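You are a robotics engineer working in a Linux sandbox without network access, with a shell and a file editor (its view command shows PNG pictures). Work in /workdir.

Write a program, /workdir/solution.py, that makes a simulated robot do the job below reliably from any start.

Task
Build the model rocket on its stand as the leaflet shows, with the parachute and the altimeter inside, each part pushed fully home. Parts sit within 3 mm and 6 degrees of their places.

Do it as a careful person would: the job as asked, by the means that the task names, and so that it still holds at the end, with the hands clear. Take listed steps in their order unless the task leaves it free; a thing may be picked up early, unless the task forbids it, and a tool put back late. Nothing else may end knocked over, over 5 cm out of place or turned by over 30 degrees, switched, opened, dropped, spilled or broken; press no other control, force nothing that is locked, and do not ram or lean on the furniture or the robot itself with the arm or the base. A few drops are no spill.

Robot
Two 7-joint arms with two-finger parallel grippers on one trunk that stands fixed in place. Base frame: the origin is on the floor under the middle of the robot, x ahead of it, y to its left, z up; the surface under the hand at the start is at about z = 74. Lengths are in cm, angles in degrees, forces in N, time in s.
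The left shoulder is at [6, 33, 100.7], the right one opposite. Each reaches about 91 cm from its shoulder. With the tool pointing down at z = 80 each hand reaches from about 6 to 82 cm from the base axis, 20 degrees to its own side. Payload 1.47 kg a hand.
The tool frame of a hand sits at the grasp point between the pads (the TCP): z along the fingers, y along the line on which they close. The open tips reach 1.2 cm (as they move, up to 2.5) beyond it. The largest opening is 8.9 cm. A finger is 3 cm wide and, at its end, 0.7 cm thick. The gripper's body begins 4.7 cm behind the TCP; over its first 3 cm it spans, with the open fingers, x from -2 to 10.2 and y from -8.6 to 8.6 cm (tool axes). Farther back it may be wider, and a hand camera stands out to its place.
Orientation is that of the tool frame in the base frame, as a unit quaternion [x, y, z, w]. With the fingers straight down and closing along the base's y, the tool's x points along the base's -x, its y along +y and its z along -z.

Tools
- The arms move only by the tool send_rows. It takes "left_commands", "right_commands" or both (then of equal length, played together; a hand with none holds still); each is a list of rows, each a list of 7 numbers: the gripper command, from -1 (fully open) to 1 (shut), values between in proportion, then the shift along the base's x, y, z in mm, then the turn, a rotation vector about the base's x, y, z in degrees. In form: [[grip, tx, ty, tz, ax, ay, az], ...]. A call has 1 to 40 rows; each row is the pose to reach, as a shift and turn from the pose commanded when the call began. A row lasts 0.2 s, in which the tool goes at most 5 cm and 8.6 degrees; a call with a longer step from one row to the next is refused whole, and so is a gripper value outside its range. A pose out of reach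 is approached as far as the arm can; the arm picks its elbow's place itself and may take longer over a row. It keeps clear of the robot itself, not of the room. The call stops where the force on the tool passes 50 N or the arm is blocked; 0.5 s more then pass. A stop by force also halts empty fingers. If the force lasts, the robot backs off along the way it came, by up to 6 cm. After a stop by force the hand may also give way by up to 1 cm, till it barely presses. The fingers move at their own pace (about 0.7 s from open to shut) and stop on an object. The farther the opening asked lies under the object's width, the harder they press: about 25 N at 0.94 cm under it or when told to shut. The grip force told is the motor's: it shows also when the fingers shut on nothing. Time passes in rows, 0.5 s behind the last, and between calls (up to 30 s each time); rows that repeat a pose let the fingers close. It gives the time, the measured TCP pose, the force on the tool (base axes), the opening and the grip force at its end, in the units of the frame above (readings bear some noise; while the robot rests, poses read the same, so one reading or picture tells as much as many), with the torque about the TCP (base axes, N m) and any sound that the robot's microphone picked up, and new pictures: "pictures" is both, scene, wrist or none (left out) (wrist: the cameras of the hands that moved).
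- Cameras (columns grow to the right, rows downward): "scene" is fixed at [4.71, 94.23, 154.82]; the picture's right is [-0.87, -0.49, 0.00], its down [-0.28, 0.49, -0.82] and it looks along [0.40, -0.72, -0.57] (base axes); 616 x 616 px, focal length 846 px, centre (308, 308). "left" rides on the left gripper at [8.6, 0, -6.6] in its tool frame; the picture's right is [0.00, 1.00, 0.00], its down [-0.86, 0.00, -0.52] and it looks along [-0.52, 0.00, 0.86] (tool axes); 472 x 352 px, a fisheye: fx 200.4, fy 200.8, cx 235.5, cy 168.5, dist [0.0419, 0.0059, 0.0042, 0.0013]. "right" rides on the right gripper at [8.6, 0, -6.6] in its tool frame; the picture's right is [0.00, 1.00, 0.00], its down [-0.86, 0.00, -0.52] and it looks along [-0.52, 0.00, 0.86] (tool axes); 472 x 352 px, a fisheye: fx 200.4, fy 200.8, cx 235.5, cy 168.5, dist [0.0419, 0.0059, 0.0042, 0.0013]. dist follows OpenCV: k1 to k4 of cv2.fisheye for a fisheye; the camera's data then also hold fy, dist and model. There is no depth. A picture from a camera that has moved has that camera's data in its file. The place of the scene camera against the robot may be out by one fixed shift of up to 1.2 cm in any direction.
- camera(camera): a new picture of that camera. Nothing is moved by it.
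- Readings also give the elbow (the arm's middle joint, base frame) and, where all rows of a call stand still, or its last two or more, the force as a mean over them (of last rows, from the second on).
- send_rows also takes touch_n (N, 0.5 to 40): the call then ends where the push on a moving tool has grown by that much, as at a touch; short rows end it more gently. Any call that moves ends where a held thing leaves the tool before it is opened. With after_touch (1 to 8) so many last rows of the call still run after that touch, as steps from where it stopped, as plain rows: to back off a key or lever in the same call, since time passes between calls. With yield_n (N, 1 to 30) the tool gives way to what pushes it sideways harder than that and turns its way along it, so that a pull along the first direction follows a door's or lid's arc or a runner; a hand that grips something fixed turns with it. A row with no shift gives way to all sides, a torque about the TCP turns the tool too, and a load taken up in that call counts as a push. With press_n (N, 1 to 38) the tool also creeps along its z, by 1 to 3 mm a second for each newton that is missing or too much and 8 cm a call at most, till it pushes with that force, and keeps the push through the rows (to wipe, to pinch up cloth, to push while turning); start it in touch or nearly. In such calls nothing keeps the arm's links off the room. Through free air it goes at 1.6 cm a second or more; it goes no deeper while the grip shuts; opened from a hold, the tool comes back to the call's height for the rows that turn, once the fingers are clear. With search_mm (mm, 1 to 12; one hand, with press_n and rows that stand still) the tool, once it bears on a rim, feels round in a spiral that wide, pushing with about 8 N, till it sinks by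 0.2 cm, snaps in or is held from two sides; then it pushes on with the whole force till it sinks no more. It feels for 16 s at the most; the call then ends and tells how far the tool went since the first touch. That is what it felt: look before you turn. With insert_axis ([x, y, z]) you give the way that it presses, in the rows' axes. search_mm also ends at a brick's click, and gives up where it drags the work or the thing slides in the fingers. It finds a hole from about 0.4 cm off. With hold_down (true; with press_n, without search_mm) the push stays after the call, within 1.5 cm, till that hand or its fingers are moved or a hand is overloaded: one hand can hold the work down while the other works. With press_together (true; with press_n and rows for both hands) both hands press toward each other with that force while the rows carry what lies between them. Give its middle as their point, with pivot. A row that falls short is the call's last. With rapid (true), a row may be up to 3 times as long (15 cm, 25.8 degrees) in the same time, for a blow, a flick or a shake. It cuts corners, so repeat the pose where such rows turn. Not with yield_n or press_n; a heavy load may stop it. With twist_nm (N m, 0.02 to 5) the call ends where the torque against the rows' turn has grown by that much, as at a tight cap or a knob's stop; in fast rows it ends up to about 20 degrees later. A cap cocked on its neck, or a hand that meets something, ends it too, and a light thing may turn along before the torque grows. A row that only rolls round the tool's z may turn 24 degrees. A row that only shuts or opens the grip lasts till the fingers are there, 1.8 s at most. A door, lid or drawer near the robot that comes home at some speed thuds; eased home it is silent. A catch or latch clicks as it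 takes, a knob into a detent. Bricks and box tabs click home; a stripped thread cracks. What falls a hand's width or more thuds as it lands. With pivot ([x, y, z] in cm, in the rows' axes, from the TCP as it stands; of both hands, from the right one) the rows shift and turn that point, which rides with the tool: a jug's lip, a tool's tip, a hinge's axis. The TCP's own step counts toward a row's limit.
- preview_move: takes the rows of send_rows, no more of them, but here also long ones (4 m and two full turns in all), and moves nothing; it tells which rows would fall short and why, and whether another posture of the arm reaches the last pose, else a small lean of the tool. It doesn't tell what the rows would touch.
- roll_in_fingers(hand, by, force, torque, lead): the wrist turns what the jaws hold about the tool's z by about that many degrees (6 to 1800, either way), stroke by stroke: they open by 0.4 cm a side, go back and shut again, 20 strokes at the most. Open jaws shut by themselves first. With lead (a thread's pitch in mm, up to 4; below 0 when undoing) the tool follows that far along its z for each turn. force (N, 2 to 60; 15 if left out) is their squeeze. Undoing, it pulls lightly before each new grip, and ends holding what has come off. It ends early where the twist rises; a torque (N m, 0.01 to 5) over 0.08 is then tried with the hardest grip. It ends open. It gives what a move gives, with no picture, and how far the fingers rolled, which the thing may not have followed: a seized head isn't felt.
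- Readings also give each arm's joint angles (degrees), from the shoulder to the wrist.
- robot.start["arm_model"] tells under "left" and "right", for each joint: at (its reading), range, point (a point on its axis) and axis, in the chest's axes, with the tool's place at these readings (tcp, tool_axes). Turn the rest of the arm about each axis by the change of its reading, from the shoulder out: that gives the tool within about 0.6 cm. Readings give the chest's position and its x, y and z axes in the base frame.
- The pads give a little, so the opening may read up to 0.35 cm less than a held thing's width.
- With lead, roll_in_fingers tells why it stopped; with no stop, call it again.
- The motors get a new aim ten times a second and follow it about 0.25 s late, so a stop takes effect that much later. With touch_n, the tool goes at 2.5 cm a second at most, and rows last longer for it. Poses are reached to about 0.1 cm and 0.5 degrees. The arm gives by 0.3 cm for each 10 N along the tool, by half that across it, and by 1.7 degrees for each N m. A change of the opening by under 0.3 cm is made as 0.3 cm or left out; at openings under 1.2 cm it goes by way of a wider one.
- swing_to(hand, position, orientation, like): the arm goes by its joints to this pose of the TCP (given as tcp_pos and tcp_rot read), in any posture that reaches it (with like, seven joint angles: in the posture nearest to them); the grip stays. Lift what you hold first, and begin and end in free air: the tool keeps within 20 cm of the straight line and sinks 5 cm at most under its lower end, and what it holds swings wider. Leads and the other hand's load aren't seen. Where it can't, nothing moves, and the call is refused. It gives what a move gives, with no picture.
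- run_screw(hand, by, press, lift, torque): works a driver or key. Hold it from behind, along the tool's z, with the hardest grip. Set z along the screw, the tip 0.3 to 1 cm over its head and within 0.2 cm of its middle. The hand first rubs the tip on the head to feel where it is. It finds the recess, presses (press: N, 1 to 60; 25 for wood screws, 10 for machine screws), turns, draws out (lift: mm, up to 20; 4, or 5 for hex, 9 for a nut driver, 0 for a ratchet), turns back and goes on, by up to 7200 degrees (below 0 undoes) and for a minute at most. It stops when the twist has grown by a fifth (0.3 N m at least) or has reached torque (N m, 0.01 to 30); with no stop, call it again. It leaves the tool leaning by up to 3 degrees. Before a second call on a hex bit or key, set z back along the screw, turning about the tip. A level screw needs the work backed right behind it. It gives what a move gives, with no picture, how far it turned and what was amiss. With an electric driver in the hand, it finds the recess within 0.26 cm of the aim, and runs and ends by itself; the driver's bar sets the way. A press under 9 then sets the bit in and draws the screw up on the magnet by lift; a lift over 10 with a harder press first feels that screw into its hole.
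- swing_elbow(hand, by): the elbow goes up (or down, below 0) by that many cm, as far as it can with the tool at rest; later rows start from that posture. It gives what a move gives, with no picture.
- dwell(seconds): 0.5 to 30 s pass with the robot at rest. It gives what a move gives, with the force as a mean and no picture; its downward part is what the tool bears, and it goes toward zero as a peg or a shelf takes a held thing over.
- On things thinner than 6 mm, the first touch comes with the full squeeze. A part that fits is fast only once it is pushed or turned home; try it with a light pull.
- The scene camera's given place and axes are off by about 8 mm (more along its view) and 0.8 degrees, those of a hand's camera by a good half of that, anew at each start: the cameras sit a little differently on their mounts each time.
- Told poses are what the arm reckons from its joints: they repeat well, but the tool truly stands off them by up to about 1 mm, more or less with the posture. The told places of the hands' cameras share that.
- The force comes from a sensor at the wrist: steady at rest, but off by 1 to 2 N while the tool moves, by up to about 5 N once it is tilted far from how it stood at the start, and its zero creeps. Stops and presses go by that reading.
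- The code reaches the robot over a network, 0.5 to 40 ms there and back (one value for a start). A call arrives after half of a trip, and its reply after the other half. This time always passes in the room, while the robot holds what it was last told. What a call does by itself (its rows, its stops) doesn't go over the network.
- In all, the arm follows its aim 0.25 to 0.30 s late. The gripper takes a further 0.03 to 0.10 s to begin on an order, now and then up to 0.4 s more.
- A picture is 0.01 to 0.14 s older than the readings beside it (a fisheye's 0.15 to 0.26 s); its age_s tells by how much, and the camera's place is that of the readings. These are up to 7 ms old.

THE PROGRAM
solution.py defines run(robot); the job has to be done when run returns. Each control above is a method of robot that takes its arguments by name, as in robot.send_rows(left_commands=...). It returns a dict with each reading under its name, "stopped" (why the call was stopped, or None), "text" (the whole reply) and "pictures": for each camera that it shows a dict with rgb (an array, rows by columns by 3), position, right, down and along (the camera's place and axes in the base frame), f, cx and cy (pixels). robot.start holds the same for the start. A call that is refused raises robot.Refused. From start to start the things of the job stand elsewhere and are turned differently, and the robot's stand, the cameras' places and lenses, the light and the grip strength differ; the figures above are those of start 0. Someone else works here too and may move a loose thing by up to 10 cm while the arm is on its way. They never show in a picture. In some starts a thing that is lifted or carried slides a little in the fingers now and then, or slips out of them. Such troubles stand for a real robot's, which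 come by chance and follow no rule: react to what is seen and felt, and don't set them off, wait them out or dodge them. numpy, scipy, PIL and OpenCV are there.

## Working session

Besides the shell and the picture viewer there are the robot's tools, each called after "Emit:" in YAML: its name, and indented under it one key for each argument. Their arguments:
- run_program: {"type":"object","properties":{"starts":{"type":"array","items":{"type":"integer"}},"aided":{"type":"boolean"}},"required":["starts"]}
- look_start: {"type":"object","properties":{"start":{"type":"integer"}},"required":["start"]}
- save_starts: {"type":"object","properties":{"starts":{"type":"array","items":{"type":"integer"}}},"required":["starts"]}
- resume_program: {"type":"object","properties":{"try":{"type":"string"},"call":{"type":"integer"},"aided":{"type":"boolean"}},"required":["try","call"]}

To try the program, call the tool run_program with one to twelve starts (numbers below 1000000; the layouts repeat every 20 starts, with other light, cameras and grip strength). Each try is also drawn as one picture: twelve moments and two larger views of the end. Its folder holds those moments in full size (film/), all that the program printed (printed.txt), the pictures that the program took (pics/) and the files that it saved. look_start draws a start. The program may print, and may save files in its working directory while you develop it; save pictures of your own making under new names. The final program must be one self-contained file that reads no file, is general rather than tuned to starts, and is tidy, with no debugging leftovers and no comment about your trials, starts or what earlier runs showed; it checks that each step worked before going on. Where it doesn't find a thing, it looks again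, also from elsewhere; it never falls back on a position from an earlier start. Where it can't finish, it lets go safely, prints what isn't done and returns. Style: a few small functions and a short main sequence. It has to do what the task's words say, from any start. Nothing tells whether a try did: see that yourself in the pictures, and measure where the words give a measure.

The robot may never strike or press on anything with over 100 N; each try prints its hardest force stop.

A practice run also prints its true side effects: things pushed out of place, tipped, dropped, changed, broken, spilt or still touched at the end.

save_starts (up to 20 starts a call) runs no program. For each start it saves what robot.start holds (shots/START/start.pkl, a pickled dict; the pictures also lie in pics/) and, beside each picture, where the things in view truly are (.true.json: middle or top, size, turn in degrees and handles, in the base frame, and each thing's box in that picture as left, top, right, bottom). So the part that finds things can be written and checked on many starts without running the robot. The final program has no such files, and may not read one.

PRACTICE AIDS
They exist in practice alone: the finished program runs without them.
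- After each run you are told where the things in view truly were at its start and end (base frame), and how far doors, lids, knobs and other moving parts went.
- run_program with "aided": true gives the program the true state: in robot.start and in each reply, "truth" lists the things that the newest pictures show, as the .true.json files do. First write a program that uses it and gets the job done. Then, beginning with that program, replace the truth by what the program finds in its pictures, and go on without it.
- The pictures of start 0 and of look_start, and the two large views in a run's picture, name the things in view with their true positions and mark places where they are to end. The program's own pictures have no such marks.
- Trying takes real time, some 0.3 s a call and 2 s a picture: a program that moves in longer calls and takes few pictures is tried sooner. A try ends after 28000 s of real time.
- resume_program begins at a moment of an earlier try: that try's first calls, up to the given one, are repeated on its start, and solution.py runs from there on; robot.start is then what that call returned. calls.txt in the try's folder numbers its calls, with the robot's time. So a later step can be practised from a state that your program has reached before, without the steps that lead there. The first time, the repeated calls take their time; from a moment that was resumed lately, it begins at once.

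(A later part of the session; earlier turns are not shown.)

View /workdir/w/m.png

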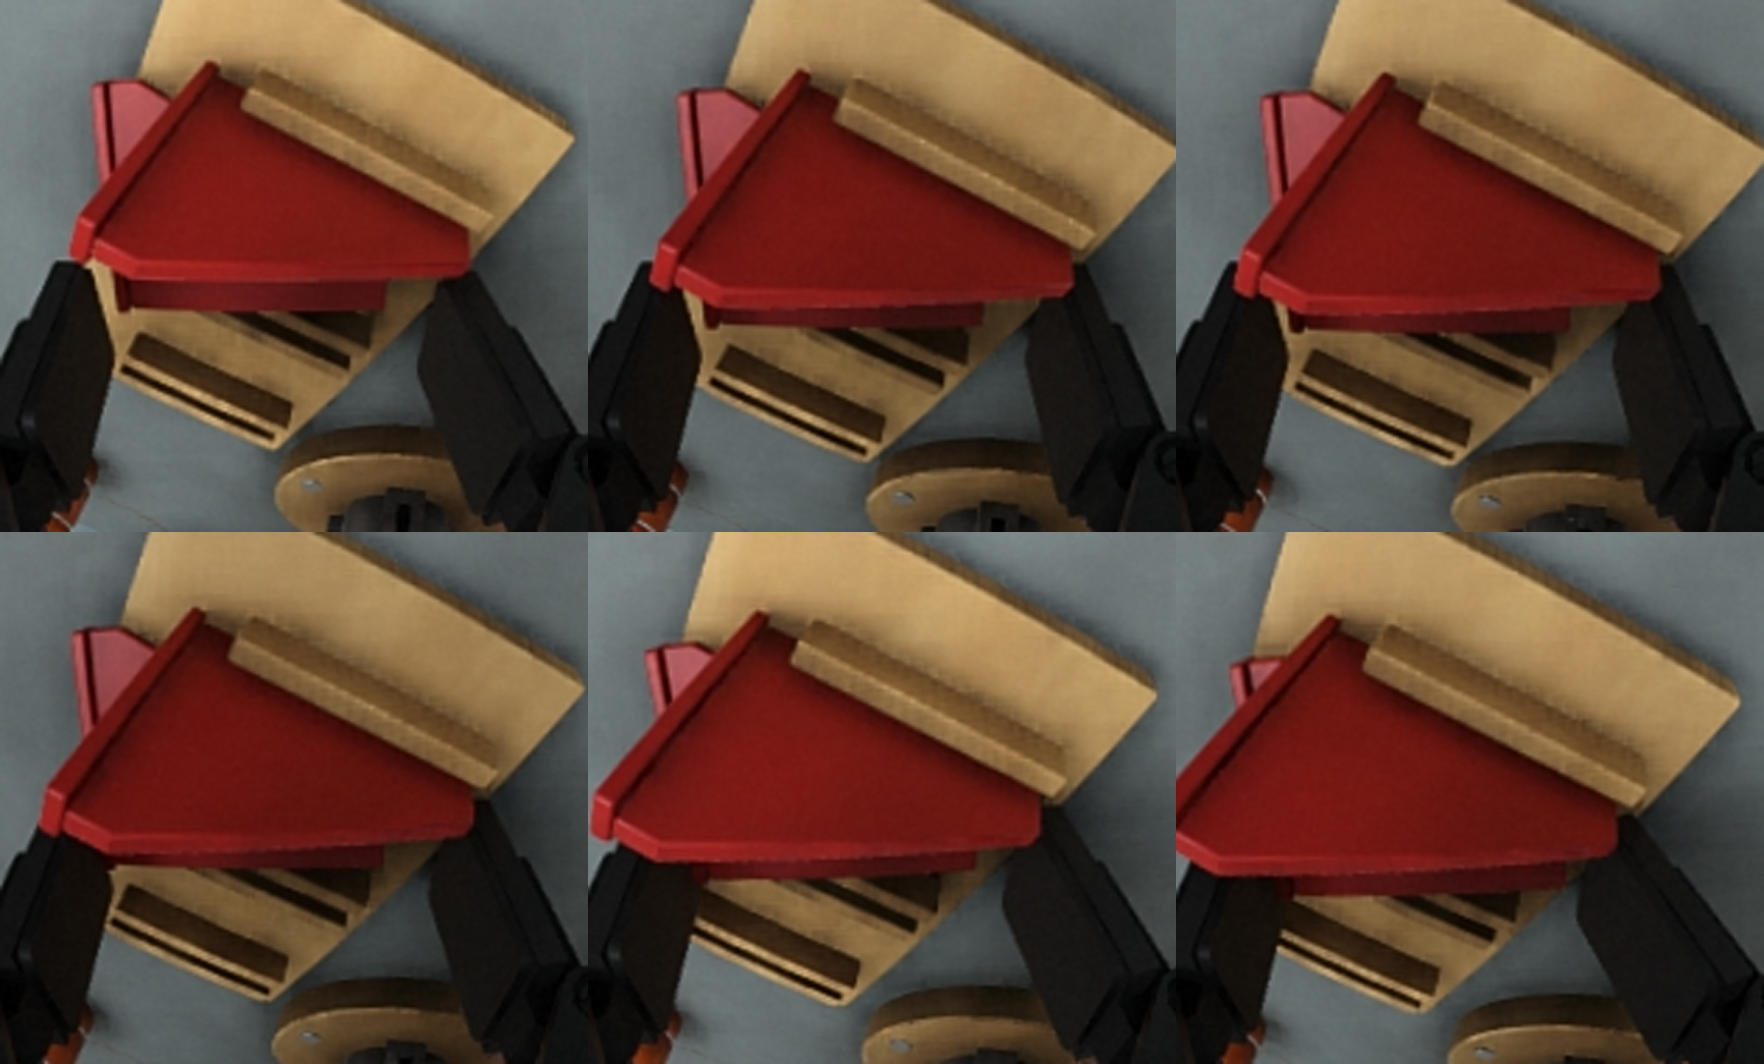

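```bash
cd /workdir; ls; wc -l d/*.py solution.py; cat d/job.py
```

```text
d
pics
runs
shots
solution.py
start0
w
   137 d/arms.py
     7 d/build.py
    14 d/e.py
     8 d/ed.py
    20 d/j.py
   636 d/job.py
    31 d/mk10.py
    22 d/mk11.py
    25 d/mk8.py
    17 d/p.py
    22 d/s.py
     8 d/sk.py
    88 d/spy.py
    25 d/t.py
    17 d/t1.py
    26 d/t10.py
    17 d/t11.py
     7 d/t12.py
    30 d/t13.py
    13 d/t14.py
    11 d/t15.py
    16 d/t16.py
    13 d/t17.py
     8 d/t18.py
    10 d/t19.py
    16 d/t2.py
     8 d/t20.py
    11 d/t21.py
    20 d/t22.py
    41 d/t23.py
    11 d/t24.py
    21 d/t25.py
    23 d/t26.py
    16 d/t27.py
    26 d/t28.py
    30 d/t29.py
    20 d/t3.py
    24 d/t30.py
    18 d/t31.py
    20 d/t32.py
    13 d/t33.py
    19 d/t34.py
    27 d/t35.py
    14 d/t36.py
     8 d/t4.py
    19 d/t5.py
    45 d/t6.py
    25 d/t7.py
    30 d/t8.py
    20 d/t9.py
    86 d/things.py
    14 d/v.py
   328 d/vision.py
    25 d/x1.py
    20 d/x10.py
    18 d/x11.py
    49 d/x2.py
    27 d/x3.py
     3 d/x4.py
    31 d/x5.py
    29 d/x6.py
    35 d/x7.py
    17 d/x8.py
     9 d/x9.py
  1138 solution.py
  3582 total


# ---------------------------------------------------------------- the bench

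class Bench:
    """The arms, the things, the parts that are still to be fitted, the first pictures, and the grasps that just failed."""

    def __init__(self, robot):
        self.arms = [Arm(robot, 'left'), Arm(robot, 'right')]
        self.stand, self.tail, self.holder = fixtures()
        self.parts = rocket_parts()
        self.todo, self.views, self.missed = list(self.parts), [], []

    def others(self, thing):
        return [t for t in [self.stand, self.tail, self.holder, *self.parts] if t is not thing and t.pose is not None]

    def other_arm(self, arm):
        return self.arms[arm is self.arms[0]]

    def safe_height(self, arm, *poses):
        """The lowest height at which the hand, with its load, passes over all that is near its way."""
        way = np.linspace(poses[0][:3, 3], poses[-1][:3, 3], 20)
        tops = [t.top() for t in self.others(arm.load) if apart(way, t.centre()).min() < 15]
        return max(tops + [BENCH + 6]) + 3.5 + (arm.load.underside(arm.hold) - arm.hold[2, 3] if arm.load else 1)

    def park(self, *arms):
        for arm in arms or self.arms:
            if not arm.load and norm(arm.row(arm.home)) > 20:
                arm.move(arm.route(arm.home, max(self.safe_height(arm, arm.pose, arm.home) + 5, 103))[0], rest=1)
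                arm.swing_home()

    def go(self, arm, pose):
        """Takes the hand there, once the other one is out of the way."""
        self.park(self.other_arm(arm))
        arm.travel(pose, self.safe_height(arm, arm.pose, pose))

    def look(self, arm, pose):
        """A picture from that pose, or from as near as the hand gets."""
        with suppress(OutOfReach):
            self.go(arm, pose)
        view = arm.look()
        self.views = (self.views + [view])[:20]
        return view

    def seen_free(self, points):
        """For each point, whether pictures show the bare bench right through it."""
        pixels = [view.project(points) for view in self.views]
        return sum(view.shows(p) * sample(view.likeness('bench'), p) for view, p in zip(self.views, pixels)) > 1.3

    def doubt(self, points):
        """The share of a hand's lower points that is not seen to be free."""
        return np.mean(~self.seen_free(points[points[:, 2] < points[:, 2].min() + 10]))

    def spots(self, heights=(0,)):
        """Where a thing may be: on the bench as it was seen, and in the gaps that things made in it."""
        spots = grid((45, 0), 50)
        bare = cv2.medianBlur(self.seen_free(spots).reshape(round(len(spots) ** 0.5), -1).astype(np.uint8), 3)
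        bare = cv2.morphologyEx(bare, cv2.MORPH_CLOSE, np.ones((19, 19))).ravel() > 0
        return np.vstack([spots[bare] + height * UP for height in heights])

    def room(self, points, thing):
        """How far the points stay off all but this thing."""
        return min([t.distance(points).min() for t in self.others(thing) if apart(points, t.centre()).min() < 16] + [9])


# ---------------------------------------------------------------- finding things

def survey(bench, turn=0):
    """Pictures of the whole bench, three by each hand."""
    bench.park()
    stations = [(38, 29, 20), (48, 8, 20), (42, 12, 170)]
    return [bench.look(arm, frame((x, arm.sign * y, 108), arm.sign * (yaw + turn))) for arm in bench.arms for x, y, yaw in stations]


def surveys(bench, views):
    """These pictures, then new ones from other sides."""
    yield views
    for turn in (50, 100):
        yield survey(bench, turn)


def look_round(bench, point):
    """Close pictures of the point from four sides; from higher up where something unknown stands behind it."""
    bench.park()
    arm = min(bench.arms, key=lambda arm: apart(arm.centre, point))
    behind = np.array([[*point[:2], BENCH + 10] + 14 * heading(yaw) for yaw in range(-90, 91, 10)])
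    height = max(bench.safe_height(arm, frame(point)), point[2] + 11, BENCH + (12 if bench.seen_free(behind).all() else 27))
    return [bench.look(arm, frame((*point[:2], height), arm.sign * yaw) @ frame((-2, 0, 0))) for yaw in (30, 115, 200, 285)]


def seek(bench, thing, views, fallen):
    """Searches the whole bench for the thing and measures it from close by; gives those pictures."""
    others, heights = bench.others(thing), (0, 2) if fallen else (0,)
    spots = bench.spots(heights)
    on_rocket = grid(bench.tail.pose[:3, 3], 4, np.arange(1, thing.mouth + 1)).reshape(-1, 3)
    for views in surveys(bench, views):
        rough = locate(views, thing, np.vstack([spots, on_rocket]), others, fallen)
        if rough is not None:
            middle = placed(rough, thing.middle)
            views = look_round(bench, middle)
            thing.pose = locate(views, thing, np.vstack([grid(middle, 4, heights), on_rocket]), others, fallen, rough)
            if thing.pose is None: note('seek', thing.name, middle, err(thing))  #D
            if thing.pose is not None:
                if wrong_way_round(views, thing, thing.pose):
                    thing.pose = upended(thing, thing.pose)
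                note('seek', thing.name, middle, err(thing))  #D
                return views
            spots = spots[apart(spots, middle) > 4]
    raise Trouble(f'the {thing.name} was not found')


def calibrate(bench, arm):
    """Corrects the camera's mount from pictures all round the stand, and measures the tail and its slots."""
    bench.park()
    ring = [(30, 0, 0, 88), (30, 7, 0, 88), (90, 4, 4, 90), (150, 8, 0, 87), (190, 0, 0, 96), (240, 2, -4, 88), (270, 8, 0, 88)]
    pose = frame(bench.stand.pose[:3, 3])
    views = [bench.look(arm, frame((*pose[:2, 3], z), arm.sign * yaw) @ frame((ahead, aside, 0))) for yaw, ahead, aside, z in ring]
    pose, _ = fit(views, [DISC], pose, [X, Y], (16, 8), calibrate=True)
    pose, share = fit(views, [DISC, BORE], pose, [X, Y], calibrate=True)
    if share < 0.4:
        raise Trouble('the stand could not be measured')
    turns = [fit(views, SLOTS, frame(pose[:3, 3], yaw), [YAW]) for yaw in range(-60, 60, 10)]
    arm.axis = bench.stand.pose = bench.tail.pose = max(turns, key=lambda result: result[1])[0]
    note('calibrated', arm.side, share, arm.mount, arm.axis[:3, 3], yaw_of(arm.axis), max(t[1] for t in turns))  #D


def find_fins(bench, views):
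    """Finds the holder, which may stand either way round, and the fins in it; the next fin is the last to get one."""
    fins = [thing for thing in bench.todo if not thing.round]
    views = seek(bench, bench.holder, views, fallen=False)
    rows = [[fit(views, fins[0].pieces, bench.holder.pose @ frame(yaw=way) @ frame((-2.78, y, 0.8)), [X, Y], (4, 2))
             for y in (4.5, 0, -4.5)] for way in (0, 180)]
    row = max(rows, key=lambda fits: sum(share for _, share in fits))
    note('fins', np.array([[share for _, share in fits] for fits in rows]).ravel())  #D
    poses = [pose for pose, share in row if share > 0.25]
    for fin, pose in zip(fins[::-1], poses + [None] * 3):
        fin.pose = pose


def first_look(bench):
    """Finds the stand, calibrates both cameras on it, and finds the parts as they stand."""
    first = survey(bench)
    for views in surveys(bench, first):
        bench.stand.pose = locate(views, bench.stand, bench.spots(), [])
        if bench.stand.pose is not None:
            break
    else:
        raise Trouble('the stand was not found')
    for arm in bench.arms[::-1]:
        calibrate(bench, arm)
    find_fins(bench, first)
    for part in bench.todo:
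        if part.round:
            part.pose = locate(first, part, bench.spots(), bench.others(part))
            note('found', part.name, err(part))  #D
    find_missing(bench, first)


def find_missing(bench, views):
    for part in bench.todo:
        if part.pose is None:
            seek(bench, part, views, fallen=True)


def take_stock(bench):
    """Looks the bench over again, and finds whatever has moved or fallen."""
    if bench.todo[0].pose is None and seated(bench, bench.todo[0]):
        bench.todo.pop(0)
    views = survey(bench)
    for part in bench.todo:
        if part.pose is not None: note('   stock', part.name, fit(views, part.pieces, part.pose, level(part.pose), (3, 2))[1], err(part))  #D
        if part.pose is not None and fit(views, part.pieces, part.pose, level(part.pose), (3, 2))[1] < 0.25:
            part.pose = None
    if any(part.pose is None and not part.round for part in bench.todo):
        find_fins(bench, views)
    find_missing(bench, views)


# ---------------------------------------------------------------- picking up and putting down

def seat_of(arm, thing):
    return frame(arm.axis[:3, 3] + thing.seat * UP) if thing.round else arm.axis @ frame(yaw=thing.slot) @ frame((2.02, 0, thing.seat))


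def side_grasps(thing):
    """Poses of the fingertips on a fallen thing: at its foot or a fin's tip, which leaves its top free, or on both its ends."""
    if thing.round:
        foot = [frame((0.9 * sine, 0, thing.hold[2] - 2.6 - 1.5 * sine), pitch=-angle)
                for angle, sine in ((90, 1), (110, 0.94), (135, 0.7))]
        ends, tip = [frame((0.9, 0, thing.middle[2]), pitch=-90)], []
    else:
        foot = [frame((2.9, 0.38 * face, z), 90 * face, -angle) for face in (1, -1) for z in (0.3, 1, 1.8) for angle in (70, 90, 110)]
        ends, tip = [frame((1.2, 0.38 * face, 2.5), 90 * face, -90) for face in (1, -1)], [frame((4.6, 0, 1), 180, -90)]
    return tip + [tips @ frame(yaw=yaw + turn) for places, yaw in ((foot, 0), (ends, 90)) for tips in places for turn in (0, 180)]


def grasps(thing):
    """The ways to take the thing from above, each as the thing's pose and the hand's pose in it."""
    hands = [frame(thing.hold, 180, lean) for lean in ((0, -20) if thing.round else (0,))]
    hands += [tips @ frame(tip_length(thing.width(tips)) * UP) for tips in side_grasps(thing) if thing.width(tips) < WIDEST - SPARE]
    poses = [thing.pose @ frame(yaw=spin) for spin in range(0, 360, 15 if thing.round else 360)]
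    return [(pose, hand) for pose in poses for hand in hands if (pose @ hand)[2, 2] > 0.65]


def by_top(hand):
    return hand[2, 2] > 0.5


def by_ends(hand):
    return abs(hand[2, 1]) > 0.5


def hover(thing, hand):
    """The hand's pose in the thing's frame from which it comes down on it."""
    return hand @ frame((placed(inv(hand), thing.corners)[:, 2].max() + 4.5) * UP)


def drag(bench, thing):
    """Draws the thing into the open with the shut fingertips, behind it or else on it, and not along the same line twice."""
    corners, middle = placed(thing.pose, thing.corners), thing.centre()
    arm = min(bench.arms, key=lambda arm: apart(arm.centre, middle))
    ways = [heading(yaw) for yaw in range(0, 360, 15) if abs(heading(yaw) @ thing.dragged) < 0.6]
    way = thing.dragged = max(ways, key=lambda way: sum(
        bench.room(corners + k * way, thing) + 3 * bench.seen_free(corners + (k + 4) * way).mean()
        - max(apart(middle + k * way, arm.centre), 62) for k in (1, 3, 6)))
    behind = ((corners - middle) @ way).min() - 1.8

    def cost(k, hand):
        points = placed(hand, hand_shape(0))
        return (k != behind) + 4 * ramp(bench.room(points, thing), 2, -1) + 8 * bench.doubt(points) - 4 * hand[2, 2] + arm.strain(hand)
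    k, hand = min(((k, frame(middle + way * k, yaw, lean) @ frame(tip_length(0) * UP))
                   for k in (behind, 0, 0.8) for yaw in range(0, 360, 15) for lean in (0, 30)), key=lambda option: cost(*option))
    note('DRAG', thing.name, middle, way, hand[:3, 3] - middle, hand[2, 2], yaw_of(hand), bench.room(placed(hand, hand_shape(0)), thing), bench.doubt(placed(hand, hand_shape(0))))  #D
    arm.opening = 0
    bench.go(arm, raised(hand, thing.top() - middle[2] + 4))
    thing.pose = None
    arm.move(raised(hand, -0.3), step=0.4, touch_n=2.5)
    arm.move(frame(7 * way + 0.1 * UP) @ arm.aim, step=0.4, **({'touch_n': 5} if k == behind else {'press_n': 3}))
    arm.move(raised(arm.pose, 6), step=1)
    arm.opening = WIDEST


def grasp_options(bench, thing):
    """Cost, arm and grasp: the best has the most room, lies well within reach and has not yet failed."""
    options = []
    for pose, hand in grasps(thing):
        shape, at = hand_shape(thing.width(hand) + SPARE), pose @ hand
        points = np.vstack([placed(at, shape), placed(pose @ hover(thing, hand), shape)])
        room, doubt = bench.room(points if by_top(hand) else points + 0.35 * UP, thing), bench.doubt(points)
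        if room < 0.15 or points[:, 2].min() < BENCH:
            continue
        misses = sum(norm((at - miss)[:3, 3]) < 1.5 and norm(turn_between(at, miss)) < 18 for miss in bench.missed)
        awkward = 4 * ramp(room, 2, 0) ** 2 + 4 * doubt + 10 * (1 - at[2, 2]) + 3 * by_ends(hand) + 3 * misses
        for arm in bench.arms:
            fitter = arm if by_top(hand) else bench.other_arm(arm)
            strain = arm.strain(at) + (0 if thing.round else fitter.strain(seat_of(fitter, thing) @ frame(thing.hold, 180)))
            way = apart(arm.centre, at[:3, 3]) / 200 + abs(arm.twist(at) + 60) / 1000
            options.append((awkward + 2 * strain + way, arm, pose, hand))
    return sorted(options, key=lambda option: option[0])


def best_grasp(bench, thing):
    """The arm and the grasp. Where there is none, or after three misses, the thing is moved instead."""
    bench.park()
    for cost, arm, pose, hand in grasp_options(bench, thing)[:20]:
        if len(bench.missed) < 3 and arm.reaches(pose @ hand, 90):
            note('grasp', thing.name, arm.side, 'yaw', yaw_of(pose @ hand), 'up', (pose @ hand)[2, 2], 'rel', hand[2, 2], 'cost', cost, 'room', bench.room(placed(pose @ hand, hand_shape(thing.width(hand) + SPARE)), thing))  #D
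            return arm, pose, hand
    bench.missed = []
    drag(bench, thing)
    raise Trouble(f'there was no room to take the {thing.name}')


def confirm(thing, view, hand, reaches):
< truncated lines 349-375 >
...arm.look(), hand, (6, 3, 2))
    arm.grip(0)
    note('   shut', arm.gap, arm.force)  #D
    if not -0.65 < arm.gap - width < 0.3:
        thing.pose = None
        raise Trouble(f'the fingers did not get the {thing.name}')
    arm.load, arm.hold = thing, inv(hand)
    arm.hold[[X, Z], 3] += (placed(inv(arm.pose), thing.centre()) - placed(arm.hold, thing.middle))[[X, Z]]


def hand_over(bench, giver):
    """Holds out a thing that had fallen over, for the other hand to take by its top; gives that arm."""
    thing, taker = giver.load, bench.other_arm(giver)
    tip = np.clip(np.degrees(np.arctan2(-giver.hold[0, 2], giver.hold[2, 2])), -115, 115)
    meeting = frame((42, -10 * giver.sign, 100 + abs(tip) / 10), 90 * np.sign(tip) * giver.sign)
    bench.go(giver, meeting)
    giver.move(meeting @ frame(pitch=tip))
    thing.pose = giver.held()
    take(bench, taker, thing, frame(thing.hold, 180))
    giver.load = None
    giver.grip(giver.gap + SPARE)
    giver.move(giver.aim @ frame(25 * UP))
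    giver.move(giver.aim @ frame(pitch=-tip))
    return taker


def lift(bench, thing):
    """Takes the thing up in whichever way it can be had; gives the arm."""
    arm, thing.pose, hand = best_grasp(bench, thing)
    bench.missed.append(thing.pose @ hand)
    take(bench, arm, thing, hand)
    bench.missed = []
    arm.move(raised(arm.aim, 2), step=0.7)
    return arm


def pick(bench, thing):
    """Gives an arm that holds the thing by its top."""
    arm = lift(bench, thing)
    if by_ends(inv(arm.hold)):
        raise Trouble(f'the {thing.name} has to be taken anew')
    return arm if by_top(arm.hold) else hand_over(bench, arm)


def touch(arm, pose, way, step):
    """Moves the held thing along `way` till it meets something, which it should at `pose`; notes and gives how far it has slid."""
    if arm.carry(frame(way) @ pose, step=step, touch_n=2.5):
        return None
    slid = way @ (pose - arm.held())[:3, 3]
    arm.hold = inv(arm.pose) @ frame(slid * way) @ arm.held()
    note('   touch', slid * way @ pose[:3, :3], arm.force)  #D
    return slid


def withdraw(arm, rise):
    """Opens the fingers and lifts them clear."""
    arm.load = None
    arm.grip(max(arm.gap + SPARE if arm.opening == 0 else 0, arm.opening))
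    arm.move(raised(arm.aim, rise), step=1.5)
    arm.opening = WIDEST


def release(arm):
    arm.load.pose = arm.held()
    withdraw(arm, arm.load.top() + 4.5 - arm.pose[2, 3])


def free_spot(bench, arm):
    """The nearest bare place on the bench, away from the rocket and with room for the hand."""
    axis, patch = bench.tail.pose[:3, 3], turned((0, 0), (2, 0), (4, 0), (6, 0), sides=12)

    def cost(spot):
        return (20 * np.mean(~bench.seen_free(spot + patch)) + 4 * ramp(bench.room(spot[None] + 0.5 * UP, arm.load), 7, 3)
                + 3 * ramp(spot[0] - axis[0], 0, 10) + 3 * ramp(spot[0], 36, 26) + 3 * ramp(arm.sign * spot[1], -10, -20)
                + 3 * ramp(apart(spot, arm.centre), 55, 66) + apart(spot, arm.pose[:3, 3]) / 20)
    return min((axis + radius * heading(yaw) for radius in (15, 18, 21, 24) for yaw in range(0, 360, 10)), key=cost)


def put_down(bench, arm):
    """Sets the held thing down on a free spot: upright, or as it was taken if it had fallen over."""
    thing, spot, shape = arm.load, free_spot(bench, arm), hand_shape(arm.gap + SPARE)
    stance = frame() if by_top(arm.hold) else frame(-arm.hold[:3, 3]) @ arm.hold
    hands = [frame(spot + thing.underside(stance) * UP, yaw) @ stance @ inv(arm.hold) for yaw in range(0, 360, 15)]
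    hand = min(hands, key=lambda h: 4 * ramp(bench.room(placed(h, shape), thing), 3, 0) + 2 * arm.strain(h)
               + abs(arm.twist(h) - arm.wrist) / 300)
    note('aside', thing.name, spot, yaw_of(hand))  #D
    bench.go(arm, raised(hand, 3.5))
    touch(arm, hand @ arm.hold, -UP, 0.3)
    release(arm)


def let_go(bench):
    """Frees both hands without dropping anything."""
    for arm in sorted(bench.arms, key=lambda arm: arm.load is not None):
        if arm.load:
            put_down(bench, arm)
        elif arm.opening < WIDEST:
            withdraw(arm, 5)


# ---------------------------------------------------------------- putting together

TRIES = [(0, 0), (0, -1), (0, 1), (1, 0), (-1, 0), (1, -1), (1, 1), (0, -2), (0, 2)]


def measure_hold(arm, view, free):
    before = arm.held()
    pose, share = fit([view], arm.load.pieces, before, free, (5, 3, 2))
    note('   in hand', arm.load.name, share, (inv(before) @ pose)[:3, 3], 'gap', arm.gap, held(arm))  #D
    if share > 0.2 and apart(pose[:3, 3], before[:3, 3]) < 0.6:
        arm.hold = inv(arm.pose) @ pose


def feel_tail(arm, seat, path, way, step):
    """Leads the held fin through the path's points (x, z from its seat), to a touch at the last one."""
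    *vias, end = (seat @ frame((x, 0, z)) for x, z in path)
    for via in vias:
        arm.carry(via)
    slid = touch(arm, end, way, step)
    if slid is None:
        raise Trouble(f'the {arm.load.name} did not meet the tail')
    return slid


def line_up_fin(bench, arm):
    """Sees how the tail is turned, and feels it with the fin's tip, foot and root to learn how it hangs; gives the seat."""
    fin = arm.load
    bench.go(arm, seat_of(arm, fin) @ frame((-10.6, 0, 14.5), 180))
    view = arm.look()
    measure_hold(arm, view, [Y])
    axis, share = fit([view], [DISC, BORE, *SLOTS], arm.axis, [X, Y, YAW])
    note('   axis', share, (inv(arm.axis @ frame(yaw=fin.slot)) @ axis)[:2, 3], yaw_of(axis), tail_yaw())  #D
    if share < 0.4:
        raise Trouble('the tail is not where it was')
    arm.axis = frame(arm.axis[:3, 3], yaw_of(axis))
    seat = seat_of(arm, fin)
    feel_tail(arm, seat, [(-8.4, 10.6), (-8.4, 7.1)], -UP, 0.3)
    tilt = np.degrees(feel_tail(arm, seat, [(-8.4, 8.8), (-1.4, 8.8), (-1.4, 7.1)], -UP, 0.3) / 4.1)
    note('   TILT', tilt)  #D
    if abs(tilt) > 1.5:
        arm.hold = arm.hold @ frame(pitch=-tilt)
    feel_tail(arm, seat, [(-1.4, 7.6), (1.2, 7.6), (1.2, 6.2), (-0.12, 6.2)], -seat[:3, 0], 0.08)
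    return seat


def line_up_part(bench, arm):
    """Feels the rim with the part's foot, and sees the part and the rim in one picture; gives the seat."""
    part = arm.load
    seats = [seat_of(arm, part) @ frame(yaw=yaw) for yaw in range(0, 360, 15)]
    seat = min(seats, key=lambda s: abs(arm.twist(s @ inv(arm.hold)) - np.clip(arm.wrist, -100, 100)))
    rim = seat @ frame((0, 0.6 if part.push else 1.0, part.mouth - part.seat))
    bench.go(arm, raised(rim, 3.5) @ inv(arm.hold))
    touch(arm, rim, -UP, 0.3)
    arm.carry(raised(rim, 3))
    view = arm.look()
    measure_hold(arm, view, [X, Y])
    for below in bench.parts:
        if below not in bench.todo and abs(below.top() - rim[2, 3]) < 0.3:
            pose, share = fit([view], below.pieces, raised(seat, below.seat - part.seat), [X, Y])
            note('   mouth', share, (inv(seat) @ pose)[:2, 3])  #D
            if share > 0.3:
                return raised(pose, part.seat - below.seat)
    return seat


def settle(arm, pose):
    """Brings the held thing to the pose, as closely as the arm can."""
    for _ in range(3):
        arm.carry(pose)
        if apart(arm.held()[:3, 3], pose[:3, 3]) < 0.04:
            break


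def lower(arm, height, push, zero, step=0.5):
    """Lowers the held thing, giving way to side forces; tells whether it got to `height` before it bore `push`."""
    for _ in range(30):
        force, left = arm.force - zero, arm.held()[2, 3] - height
        note('      z %.2f' % arm.held()[2, 3], arm.held()[:2, 3], force)  #D
        if force[2] > push or left < 0.1:
            break
        drop = min(step, left, 0.3 if force[2] > 1 else step)
        arm.move(frame([*np.clip(0.025 * force[:2], -0.2, 0.2), -drop]) @ arm.aim, step=0.18, rest=2)
    return left < 0.1 and force[2] <= push


def find_opening(arm, mouth, zero):
    """Tries spot after spot with a light tap, lifting in between so that nothing is dragged along."""
    spacing, depth, tap, step = (0.25, 0.8, 3.5, 0.3) if arm.load.round else (0.13, 0.45, 0.9, 0.15)
    for x, y in TRIES:
        settle(arm, mouth @ frame((spacing * x, spacing * y, 0.3)))
        if lower(arm, mouth[2, 3] - depth, tap, zero, step):
            note('entered', arm.load.name, arm.side, TRIES.index((x, y)), (inv(mouth) @ arm.held())[:2, 3])  #D
            return True
        arm.move(raised(arm.pose, 0.4))
    return False


def push_home(arm, seat):
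    """Lowers the held thing into its opening and presses it onto its seat; tells whether it got there."""
    thing, mouth = arm.load, raised(seat, arm.load.mouth - arm.load.seat)
    arm.carry(raised(mouth, 1))
    zero = arm.force
    if not find_opening(arm, mouth, zero):
        return False
    if not thing.push:
        deepest = mouth[2, 3] + tip_length(arm.gap) + arm.hold[2, 3]
        lower(arm, deepest + 0.1, 2, zero)
        return arm.held()[2, 3] < deepest + 0.5
    lower(arm, seat[2, 3] - 1, thing.push, zero)
    short = arm.held()[2, 3] - seat[2, 3]
    note('home', short, arm.force - zero)  #D
    arm.move(raised(arm.aim, arm.pose[2, 3] - arm.aim[2, 3]))
    return abs(short) < 0.35


def turn_back(bench, arm):
    """If the tail has been turned on its stand, turns it back by the fin that is now in it, play and all."""
    turn, hand = yaw_of(bench.tail.pose) - yaw_of(arm.axis), inv(arm.axis) @ arm.aim
    if abs(turn) > 2:
        note('TURN', turn)  #D
        arm.move(arm.axis @ frame(yaw=turn + 2 * np.sign(turn)) @ hand)
        arm.axis = arm.axis @ frame(yaw=turn)
        arm.move(arm.axis @ hand)


def seated(bench, thing):
    """Looks from above and from the side whether the thing sits in its place."""
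    arm = min(bench.arms, key=lambda arm: apart(arm.pose[:3, 3], bench.tail.pose[:3, 3]))
    thing.pose, axis = seat_of(arm, thing), arm.axis[:2, 3]
    above = frame((*axis, bench.safe_height(arm, thing.pose)), yaw_of(arm.pose) - 50 * arm.sign * np.sign(arm.wrist))
    views = [bench.look(arm, above @ frame((ahead, 0, 0))) for ahead in (8.6, -3)]
    pose, share = fit(views, thing.pieces, thing.pose, [X, Y, Z])
    note('seated', thing.name, share, (pose - thing.pose)[:3, 3], err(thing), tail_yaw())  #D
    off = (pose - thing.pose)[:3, 3]
    if share < 0.32 or apart(off, 0) > 0.6 or abs(off[2]) > (0.4 if thing.push else 1.2) or wrong_way_round(views, thing, pose):
        thing.pose = None
    return thing.pose is not None


def install(bench, thing):
    arm = pick(bench, thing)
    line_up = line_up_part if thing.round else line_up_fin
    if not any(push_home(arm, line_up(bench, arm)) for _ in range(2)):
        raise Trouble(f'the {thing.name} does not go in')
    if not thing.round:
        turn_back(bench, arm)
    release(arm)
    if not seated(bench, thing):
        raise Trouble(f'the {thing.name} does not sit in its place')
    bench.todo.remove(thing)


def skew(bench, fin):
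    """How far a fitted fin is turned from its direction, seen from above."""
    arm = min(bench.arms, key=lambda arm: apart(arm.pose[:3, 3], bench.tail.pose[:3, 3]))
    seat = seat_of(arm, fin)
    view = bench.look(arm, frame((*placed(seat, (8, 0, 0))[:2], bench.safe_height(arm, seat)), 160 * arm.sign) @ frame((6, 0, 0)))
    fits = [fit([view], fin.pieces, seat @ frame(yaw=yaw), [YAW], (4, 2)) for yaw in range(-15, 16, 5)]
    pose, share = max(fits, key=lambda result: result[1])
    note('skew', fin.name, wrap(yaw_of(pose) - yaw_of(seat)), share, [(t['centre'], t['yaw']) for t in SPY['truth'] if t['name'] == 'rocket fin'], tail_yaw())  #D
    if share < 0.3:
        raise Trouble(f'the {fin.name} is not seen in its place')
    return wrap(yaw_of(pose) - yaw_of(seat))


def push_in_line(bench, fin, turn, side):
    """Pushes the fin's tip from that side (1 or -1) till the fin has that turn, with the edge of the shut fingers."""
    def path(arm, yaw):
        return [seat_of(arm, fin) @ frame(yaw=turn) @ frame((5.2, side * y, z), pitch=lean) @ frame(tip_length(0) * UP, yaw)
                for y, z, lean in ((15, 7, 0), (4, 7, 15), (4, 0.7, 15), (1.7, 0.7, 15))]
    options = [(arm, path(arm, yaw)) for arm in bench.arms for yaw in (90, -90)]
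    arm, (outside, above, beside, end) = min(options, key=lambda option: max(map(option[0].strain, option[1])))
    arm.opening = 0
    bench.go(arm, outside)
    if arm.move(above, step=2) and arm.move(beside, step=1):
        arm.move(end, step=0.15, touch_n=6)
        note('pushed', fin.name, side, arm.side, yaw_of(end), arm.force, arm.row(end))  #D
        arm.move(beside, step=1)
    arm.move(above)
    arm.move(outside, step=2)
    arm.opening = WIDEST


def straighten_fins(bench):
    """A knock can leave a fin askew in its slot: each must agree with the other two."""
    skews = [skew(bench, fin) for fin in bench.parts[:3]]
    usual = np.median(skews)
    for fin, angle in zip(bench.parts, skews):
        if abs(angle - usual) > 4:
            push_in_line(bench, fin, usual, np.sign(angle - usual))
            raise Trouble(f'the {fin.name} was askew')


def choose_fin(bench):
    """The fins are alike: the next is one that lies in the way at the stand, or else the one that is easiest to take."""
    def rank(fin):
        return apart(fin.centre(), bench.tail.centre()) > 8, min([cost for cost, *_ in grasp_options(bench, fin)], default=99)
    best = min((thing for thing in bench.todo if not thing.round), key=rank)
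    best.pose, bench.todo[0].pose = bench.todo[0].pose, best.pose


def build(bench):
    """Fits the remaining parts in their order; those that stand where the fins go are set aside first."""
    for part in bench.todo:
        if part.round and not bench.todo[0].round and apart(part.centre(), bench.tail.centre()) < 11:
            put_down(bench, lift(bench, part))
    while bench.todo:
        if not bench.todo[0].round:
            choose_fin(bench)
        install(bench, bench.todo[0])


def run(robot):
    robot = Spy(robot)  #D
    bench, troubles, done = Bench(robot), Counter(), False
    SPY['bench'] = bench  #D
    while not done and max(troubles.values(), default=0) < 6 and sum(troubles.values()) < 24:
        try:
            let_go(bench)
            if bench.todo:
                (take_stock if bench.arms[0].axis is not None else first_look)(bench)
                build(bench)
            straighten_fins(bench)
            done = True
        except (Trouble, robot.Refused) as trouble:
            print('Trouble:', trouble)
            note('TROUBLE', trouble)  #D
            troubles[str(trouble)] += 1
            if str(trouble) == 'enough': break  #D
        except Exception: note('TROUBLE', traceback.format_exc()); break  #D
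    with suppress(Trouble, robot.Refused):
        let_go(bench)
        bench.park()
    undone = [f'fitting the {thing.name}' for thing in bench.todo] + ['straightening the fins']
    print('The rocket is built.' if done else 'Not done: ' + ', '.join(undone))
    robot.save()  #D
```

```bash
cd /workdir; cat d/arms.py
```

```text
# ---------------------------------------------------------------- the arms

WIDEST = 8.88
SPARE = 1.6                             # by which open fingers are wider than the thing
FLIP = np.diag([-1.0, 1.0, -1.0])       # between the tool's axes and the hand's (z up, x away from the camera)


class Trouble(Exception):
    """A step did not work out."""


class OutOfReach(Trouble):
    """An arm fell short of where it was sent."""


def tip_length(gap):
    return np.sqrt(5.5 ** 2 - (gap / 2 - 0.89) ** 2) - 3.0


def hand_shape(gap):
    """Points that fill the gripper, in the hand's frame: fingers, knuckles, camera, housing and its bracket."""
    tips, side = -tip_length(gap), gap / 2
    boxes = [((-1.5, side, tips), (1.5, side + 1.2, 2)), ((-1.5, -side - 1.2, tips), (1.5, -side, 2)),
             ((-2, -side - 4.2, tips + 4), (2, side + 4.2, 7)), ((-10.2, -4, 4.7), (2, 4, 11)),
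             ((-4.5, -5.5, 7.7), (4.5, 5.5, 22)), ((4.5, -3, 9.5), (7.5, 3, 16))]
    return np.concatenate([np.stack(np.meshgrid(*np.linspace(low, high, 5).T), -1).reshape(-1, 3) for low, high in boxes])


class Arm:
    """One arm. `pose` is where the hand is, `aim` where it was told to be, `hold` the pose of its load in the hand.

    `axis` is the rocket's place and turn as this arm reckons them.
    """

    def __init__(self, robot, side):
        self.robot, self.side, self.sign = robot, side, 1 if side == 'left' else -1
        self.centre = np.array([6.0, 33.0 * self.sign, 76.0])     # of the ball that the hand reaches, pointing down
        self.home = frame((44, 40 * self.sign, 116), 60 * self.sign)
        self.mount, self.opening = np.zeros(6), WIDEST
        self.load = self.hold = self.axis = None
        self.read(robot.start)
        self.aim = self.pose

    def read(self, reply):
        self.pose = frame(reply[f'{self.side}_tcp_pos'])
        self.pose[:3, :3] = Rotation.from_quat(reply[f'{self.side}_tcp_rot']).as_matrix() @ FLIP
        self.force = np.array(reply[f'{self.side}_wrist_force'])
        self.gap = reply[f'{self.side}_finger_gap']
        self.wrist = reply[f'{self.side}_joint angles'][6]

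    def held(self):
        return self.pose @ self.hold

    def look(self):
        return View(self.robot.camera(camera=self.side)['pictures'][self.side], self.mount)

    def swing_home(self):
        """Goes home by the joints, with the elbow tucked in."""
        quaternion = Rotation.from_matrix(self.home[:3, :3] @ FLIP).as_quat()
        self.read(self.robot.swing_to(hand=self.side, position=self.home[:3, 3].tolist(),
                                      orientation=quaternion.tolist(), like=[-10, -15, 0, 100, 0, 94, -130]))
        self.aim = self.pose

    def row(self, pose):
        return np.array([*(10 * (pose - self.aim)[:3, 3]), *turn_between(self.aim, pose)])

    def commands(self, rows):
        return {f'{self.side}_commands': [[1 - 2 * self.opening / WIDEST, *map(float, row)] for row in rows]}

    def move(self, pose, step=None, rest=3, **options):
        """Goes straight to the pose, by `step` a row; tells whether the hand got there."""
        row = self.row(pose)
        count = min(int(max(norm(row[:3]) / 10 / (step or (2 if self.load else 4)), norm(row[3:]) / 8)) + 1, 36)
        reply = self.robot.send_rows(**self.commands(row * min(k / count, 1) for k in range(1, count + rest + 1)), **options)
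        self.read(reply)
        self.aim = pose
        miss = self.row(self.pose)
        there = not reply['stopped'] and norm(miss[:3]) < 5 and norm(miss[3:]) < 2
        pressing = norm(self.force) > 1.5
        if reply['stopped'] or not (there or pressing):
            self.aim = self.pose
        elif rest and not pressing:
            self.aim = frame(0.04 * miss[:3]) @ pose
            self.aim[:3, :3] = Rotation.from_rotvec(0.4 * miss[3:], degrees=True).as_matrix() @ pose[:3, :3]
        if not there and not pressing and not reply['stopped']: note('   short', self.side, pose[:3, 3], yaw_of(pose), miss)  #D
        if self.load and (self.gap < 0.2 or 'left the tool' in (reply['stopped'] or '')):
            lost, self.load.pose, self.load = self.load, None, None
            raise Trouble(f'the {lost.name} slipped out of the fingers')
        if reply['stopped'] and 'touch_n' not in options:
            raise Trouble(f'the {self.side} arm met something')
        return there

    def carry(self, pose, **options):
        """Takes the held thing straight to the pose."""
        return self.move(pose @ inv(self.hold), **options)

    def grip(self, opening):
        self.opening = min(opening, WIDEST)
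        self.move(self.aim)

    def twist(self, pose):
        """Roughly the last joint's angle with the hand at this pose."""
        x, y, _ = pose[:3, 3] - self.centre
        return wrap(self.sign * (yaw_of(pose) - np.degrees(np.arctan2(y, x))) - 177)

    def strain(self, pose):
        """How near the pose lies to the arm's limits: 0 is easy, 1 is about the end."""
        reach = norm(pose[:3, 3] + 24 * (pose[:3, 2] - UP) - self.centre)
        return max(ramp(abs(self.twist(pose)), 130, 180), ramp(reach, 23, 18), 3 * ramp(reach, 66, 81),
                   3 * ramp(self.sign * pose[1, 3], -16, -34))

    def route(self, pose, height):
        """Up to `height`, across with the hand upright and turning the way that the wrist can, and down to the pose."""
        start, end = (raised(p, max(height - p[2, 3], 0)) for p in (self.aim, pose))
        for p in (start, end):
            arm = p[:3, 3] - self.centre
            p[:2, 3] -= arm[:2] * max(1 - np.sqrt(max(70 ** 2 - arm[2] ** 2, 1)) / apart(arm, 0), 0)
        turn = wrap(yaw_of(end) - yaw_of(start))
        turn += 360 * round((self.sign * (self.twist(pose) - self.wrist) - turn) / 360)
        across = [frame((start + part * (end - start))[:3, 3], yaw_of(start) + part * turn)
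                  for part in np.linspace(0, 1, int(abs(turn) / 120) + 2)]
        return [start, *across, end, pose]

    def reaches(self, pose, height):
        reply = self.robot.preview_move(**self.commands(self.row(p) for p in self.route(pose, height)))
        if 'fall short' in reply['text']: note('   preview', self.side, pose[:3, 3], yaw_of(pose), reply['text'][:200])  #D
        return 'fall short' not in reply['text']

    def travel(self, pose, height):
        for p in self.route(pose, height)[:-1]:
            if norm(self.row(p)) > 5 and not self.move(p, rest=0):
                if norm((self.pose - p)[:3, 3]) + norm(turn_between(self.pose, p)) / 3 > 5:
                    raise OutOfReach(f'the {self.side} arm does not get through')
        if not self.move(pose):
            raise OutOfReach(f'the {self.side} arm does not get there')
```

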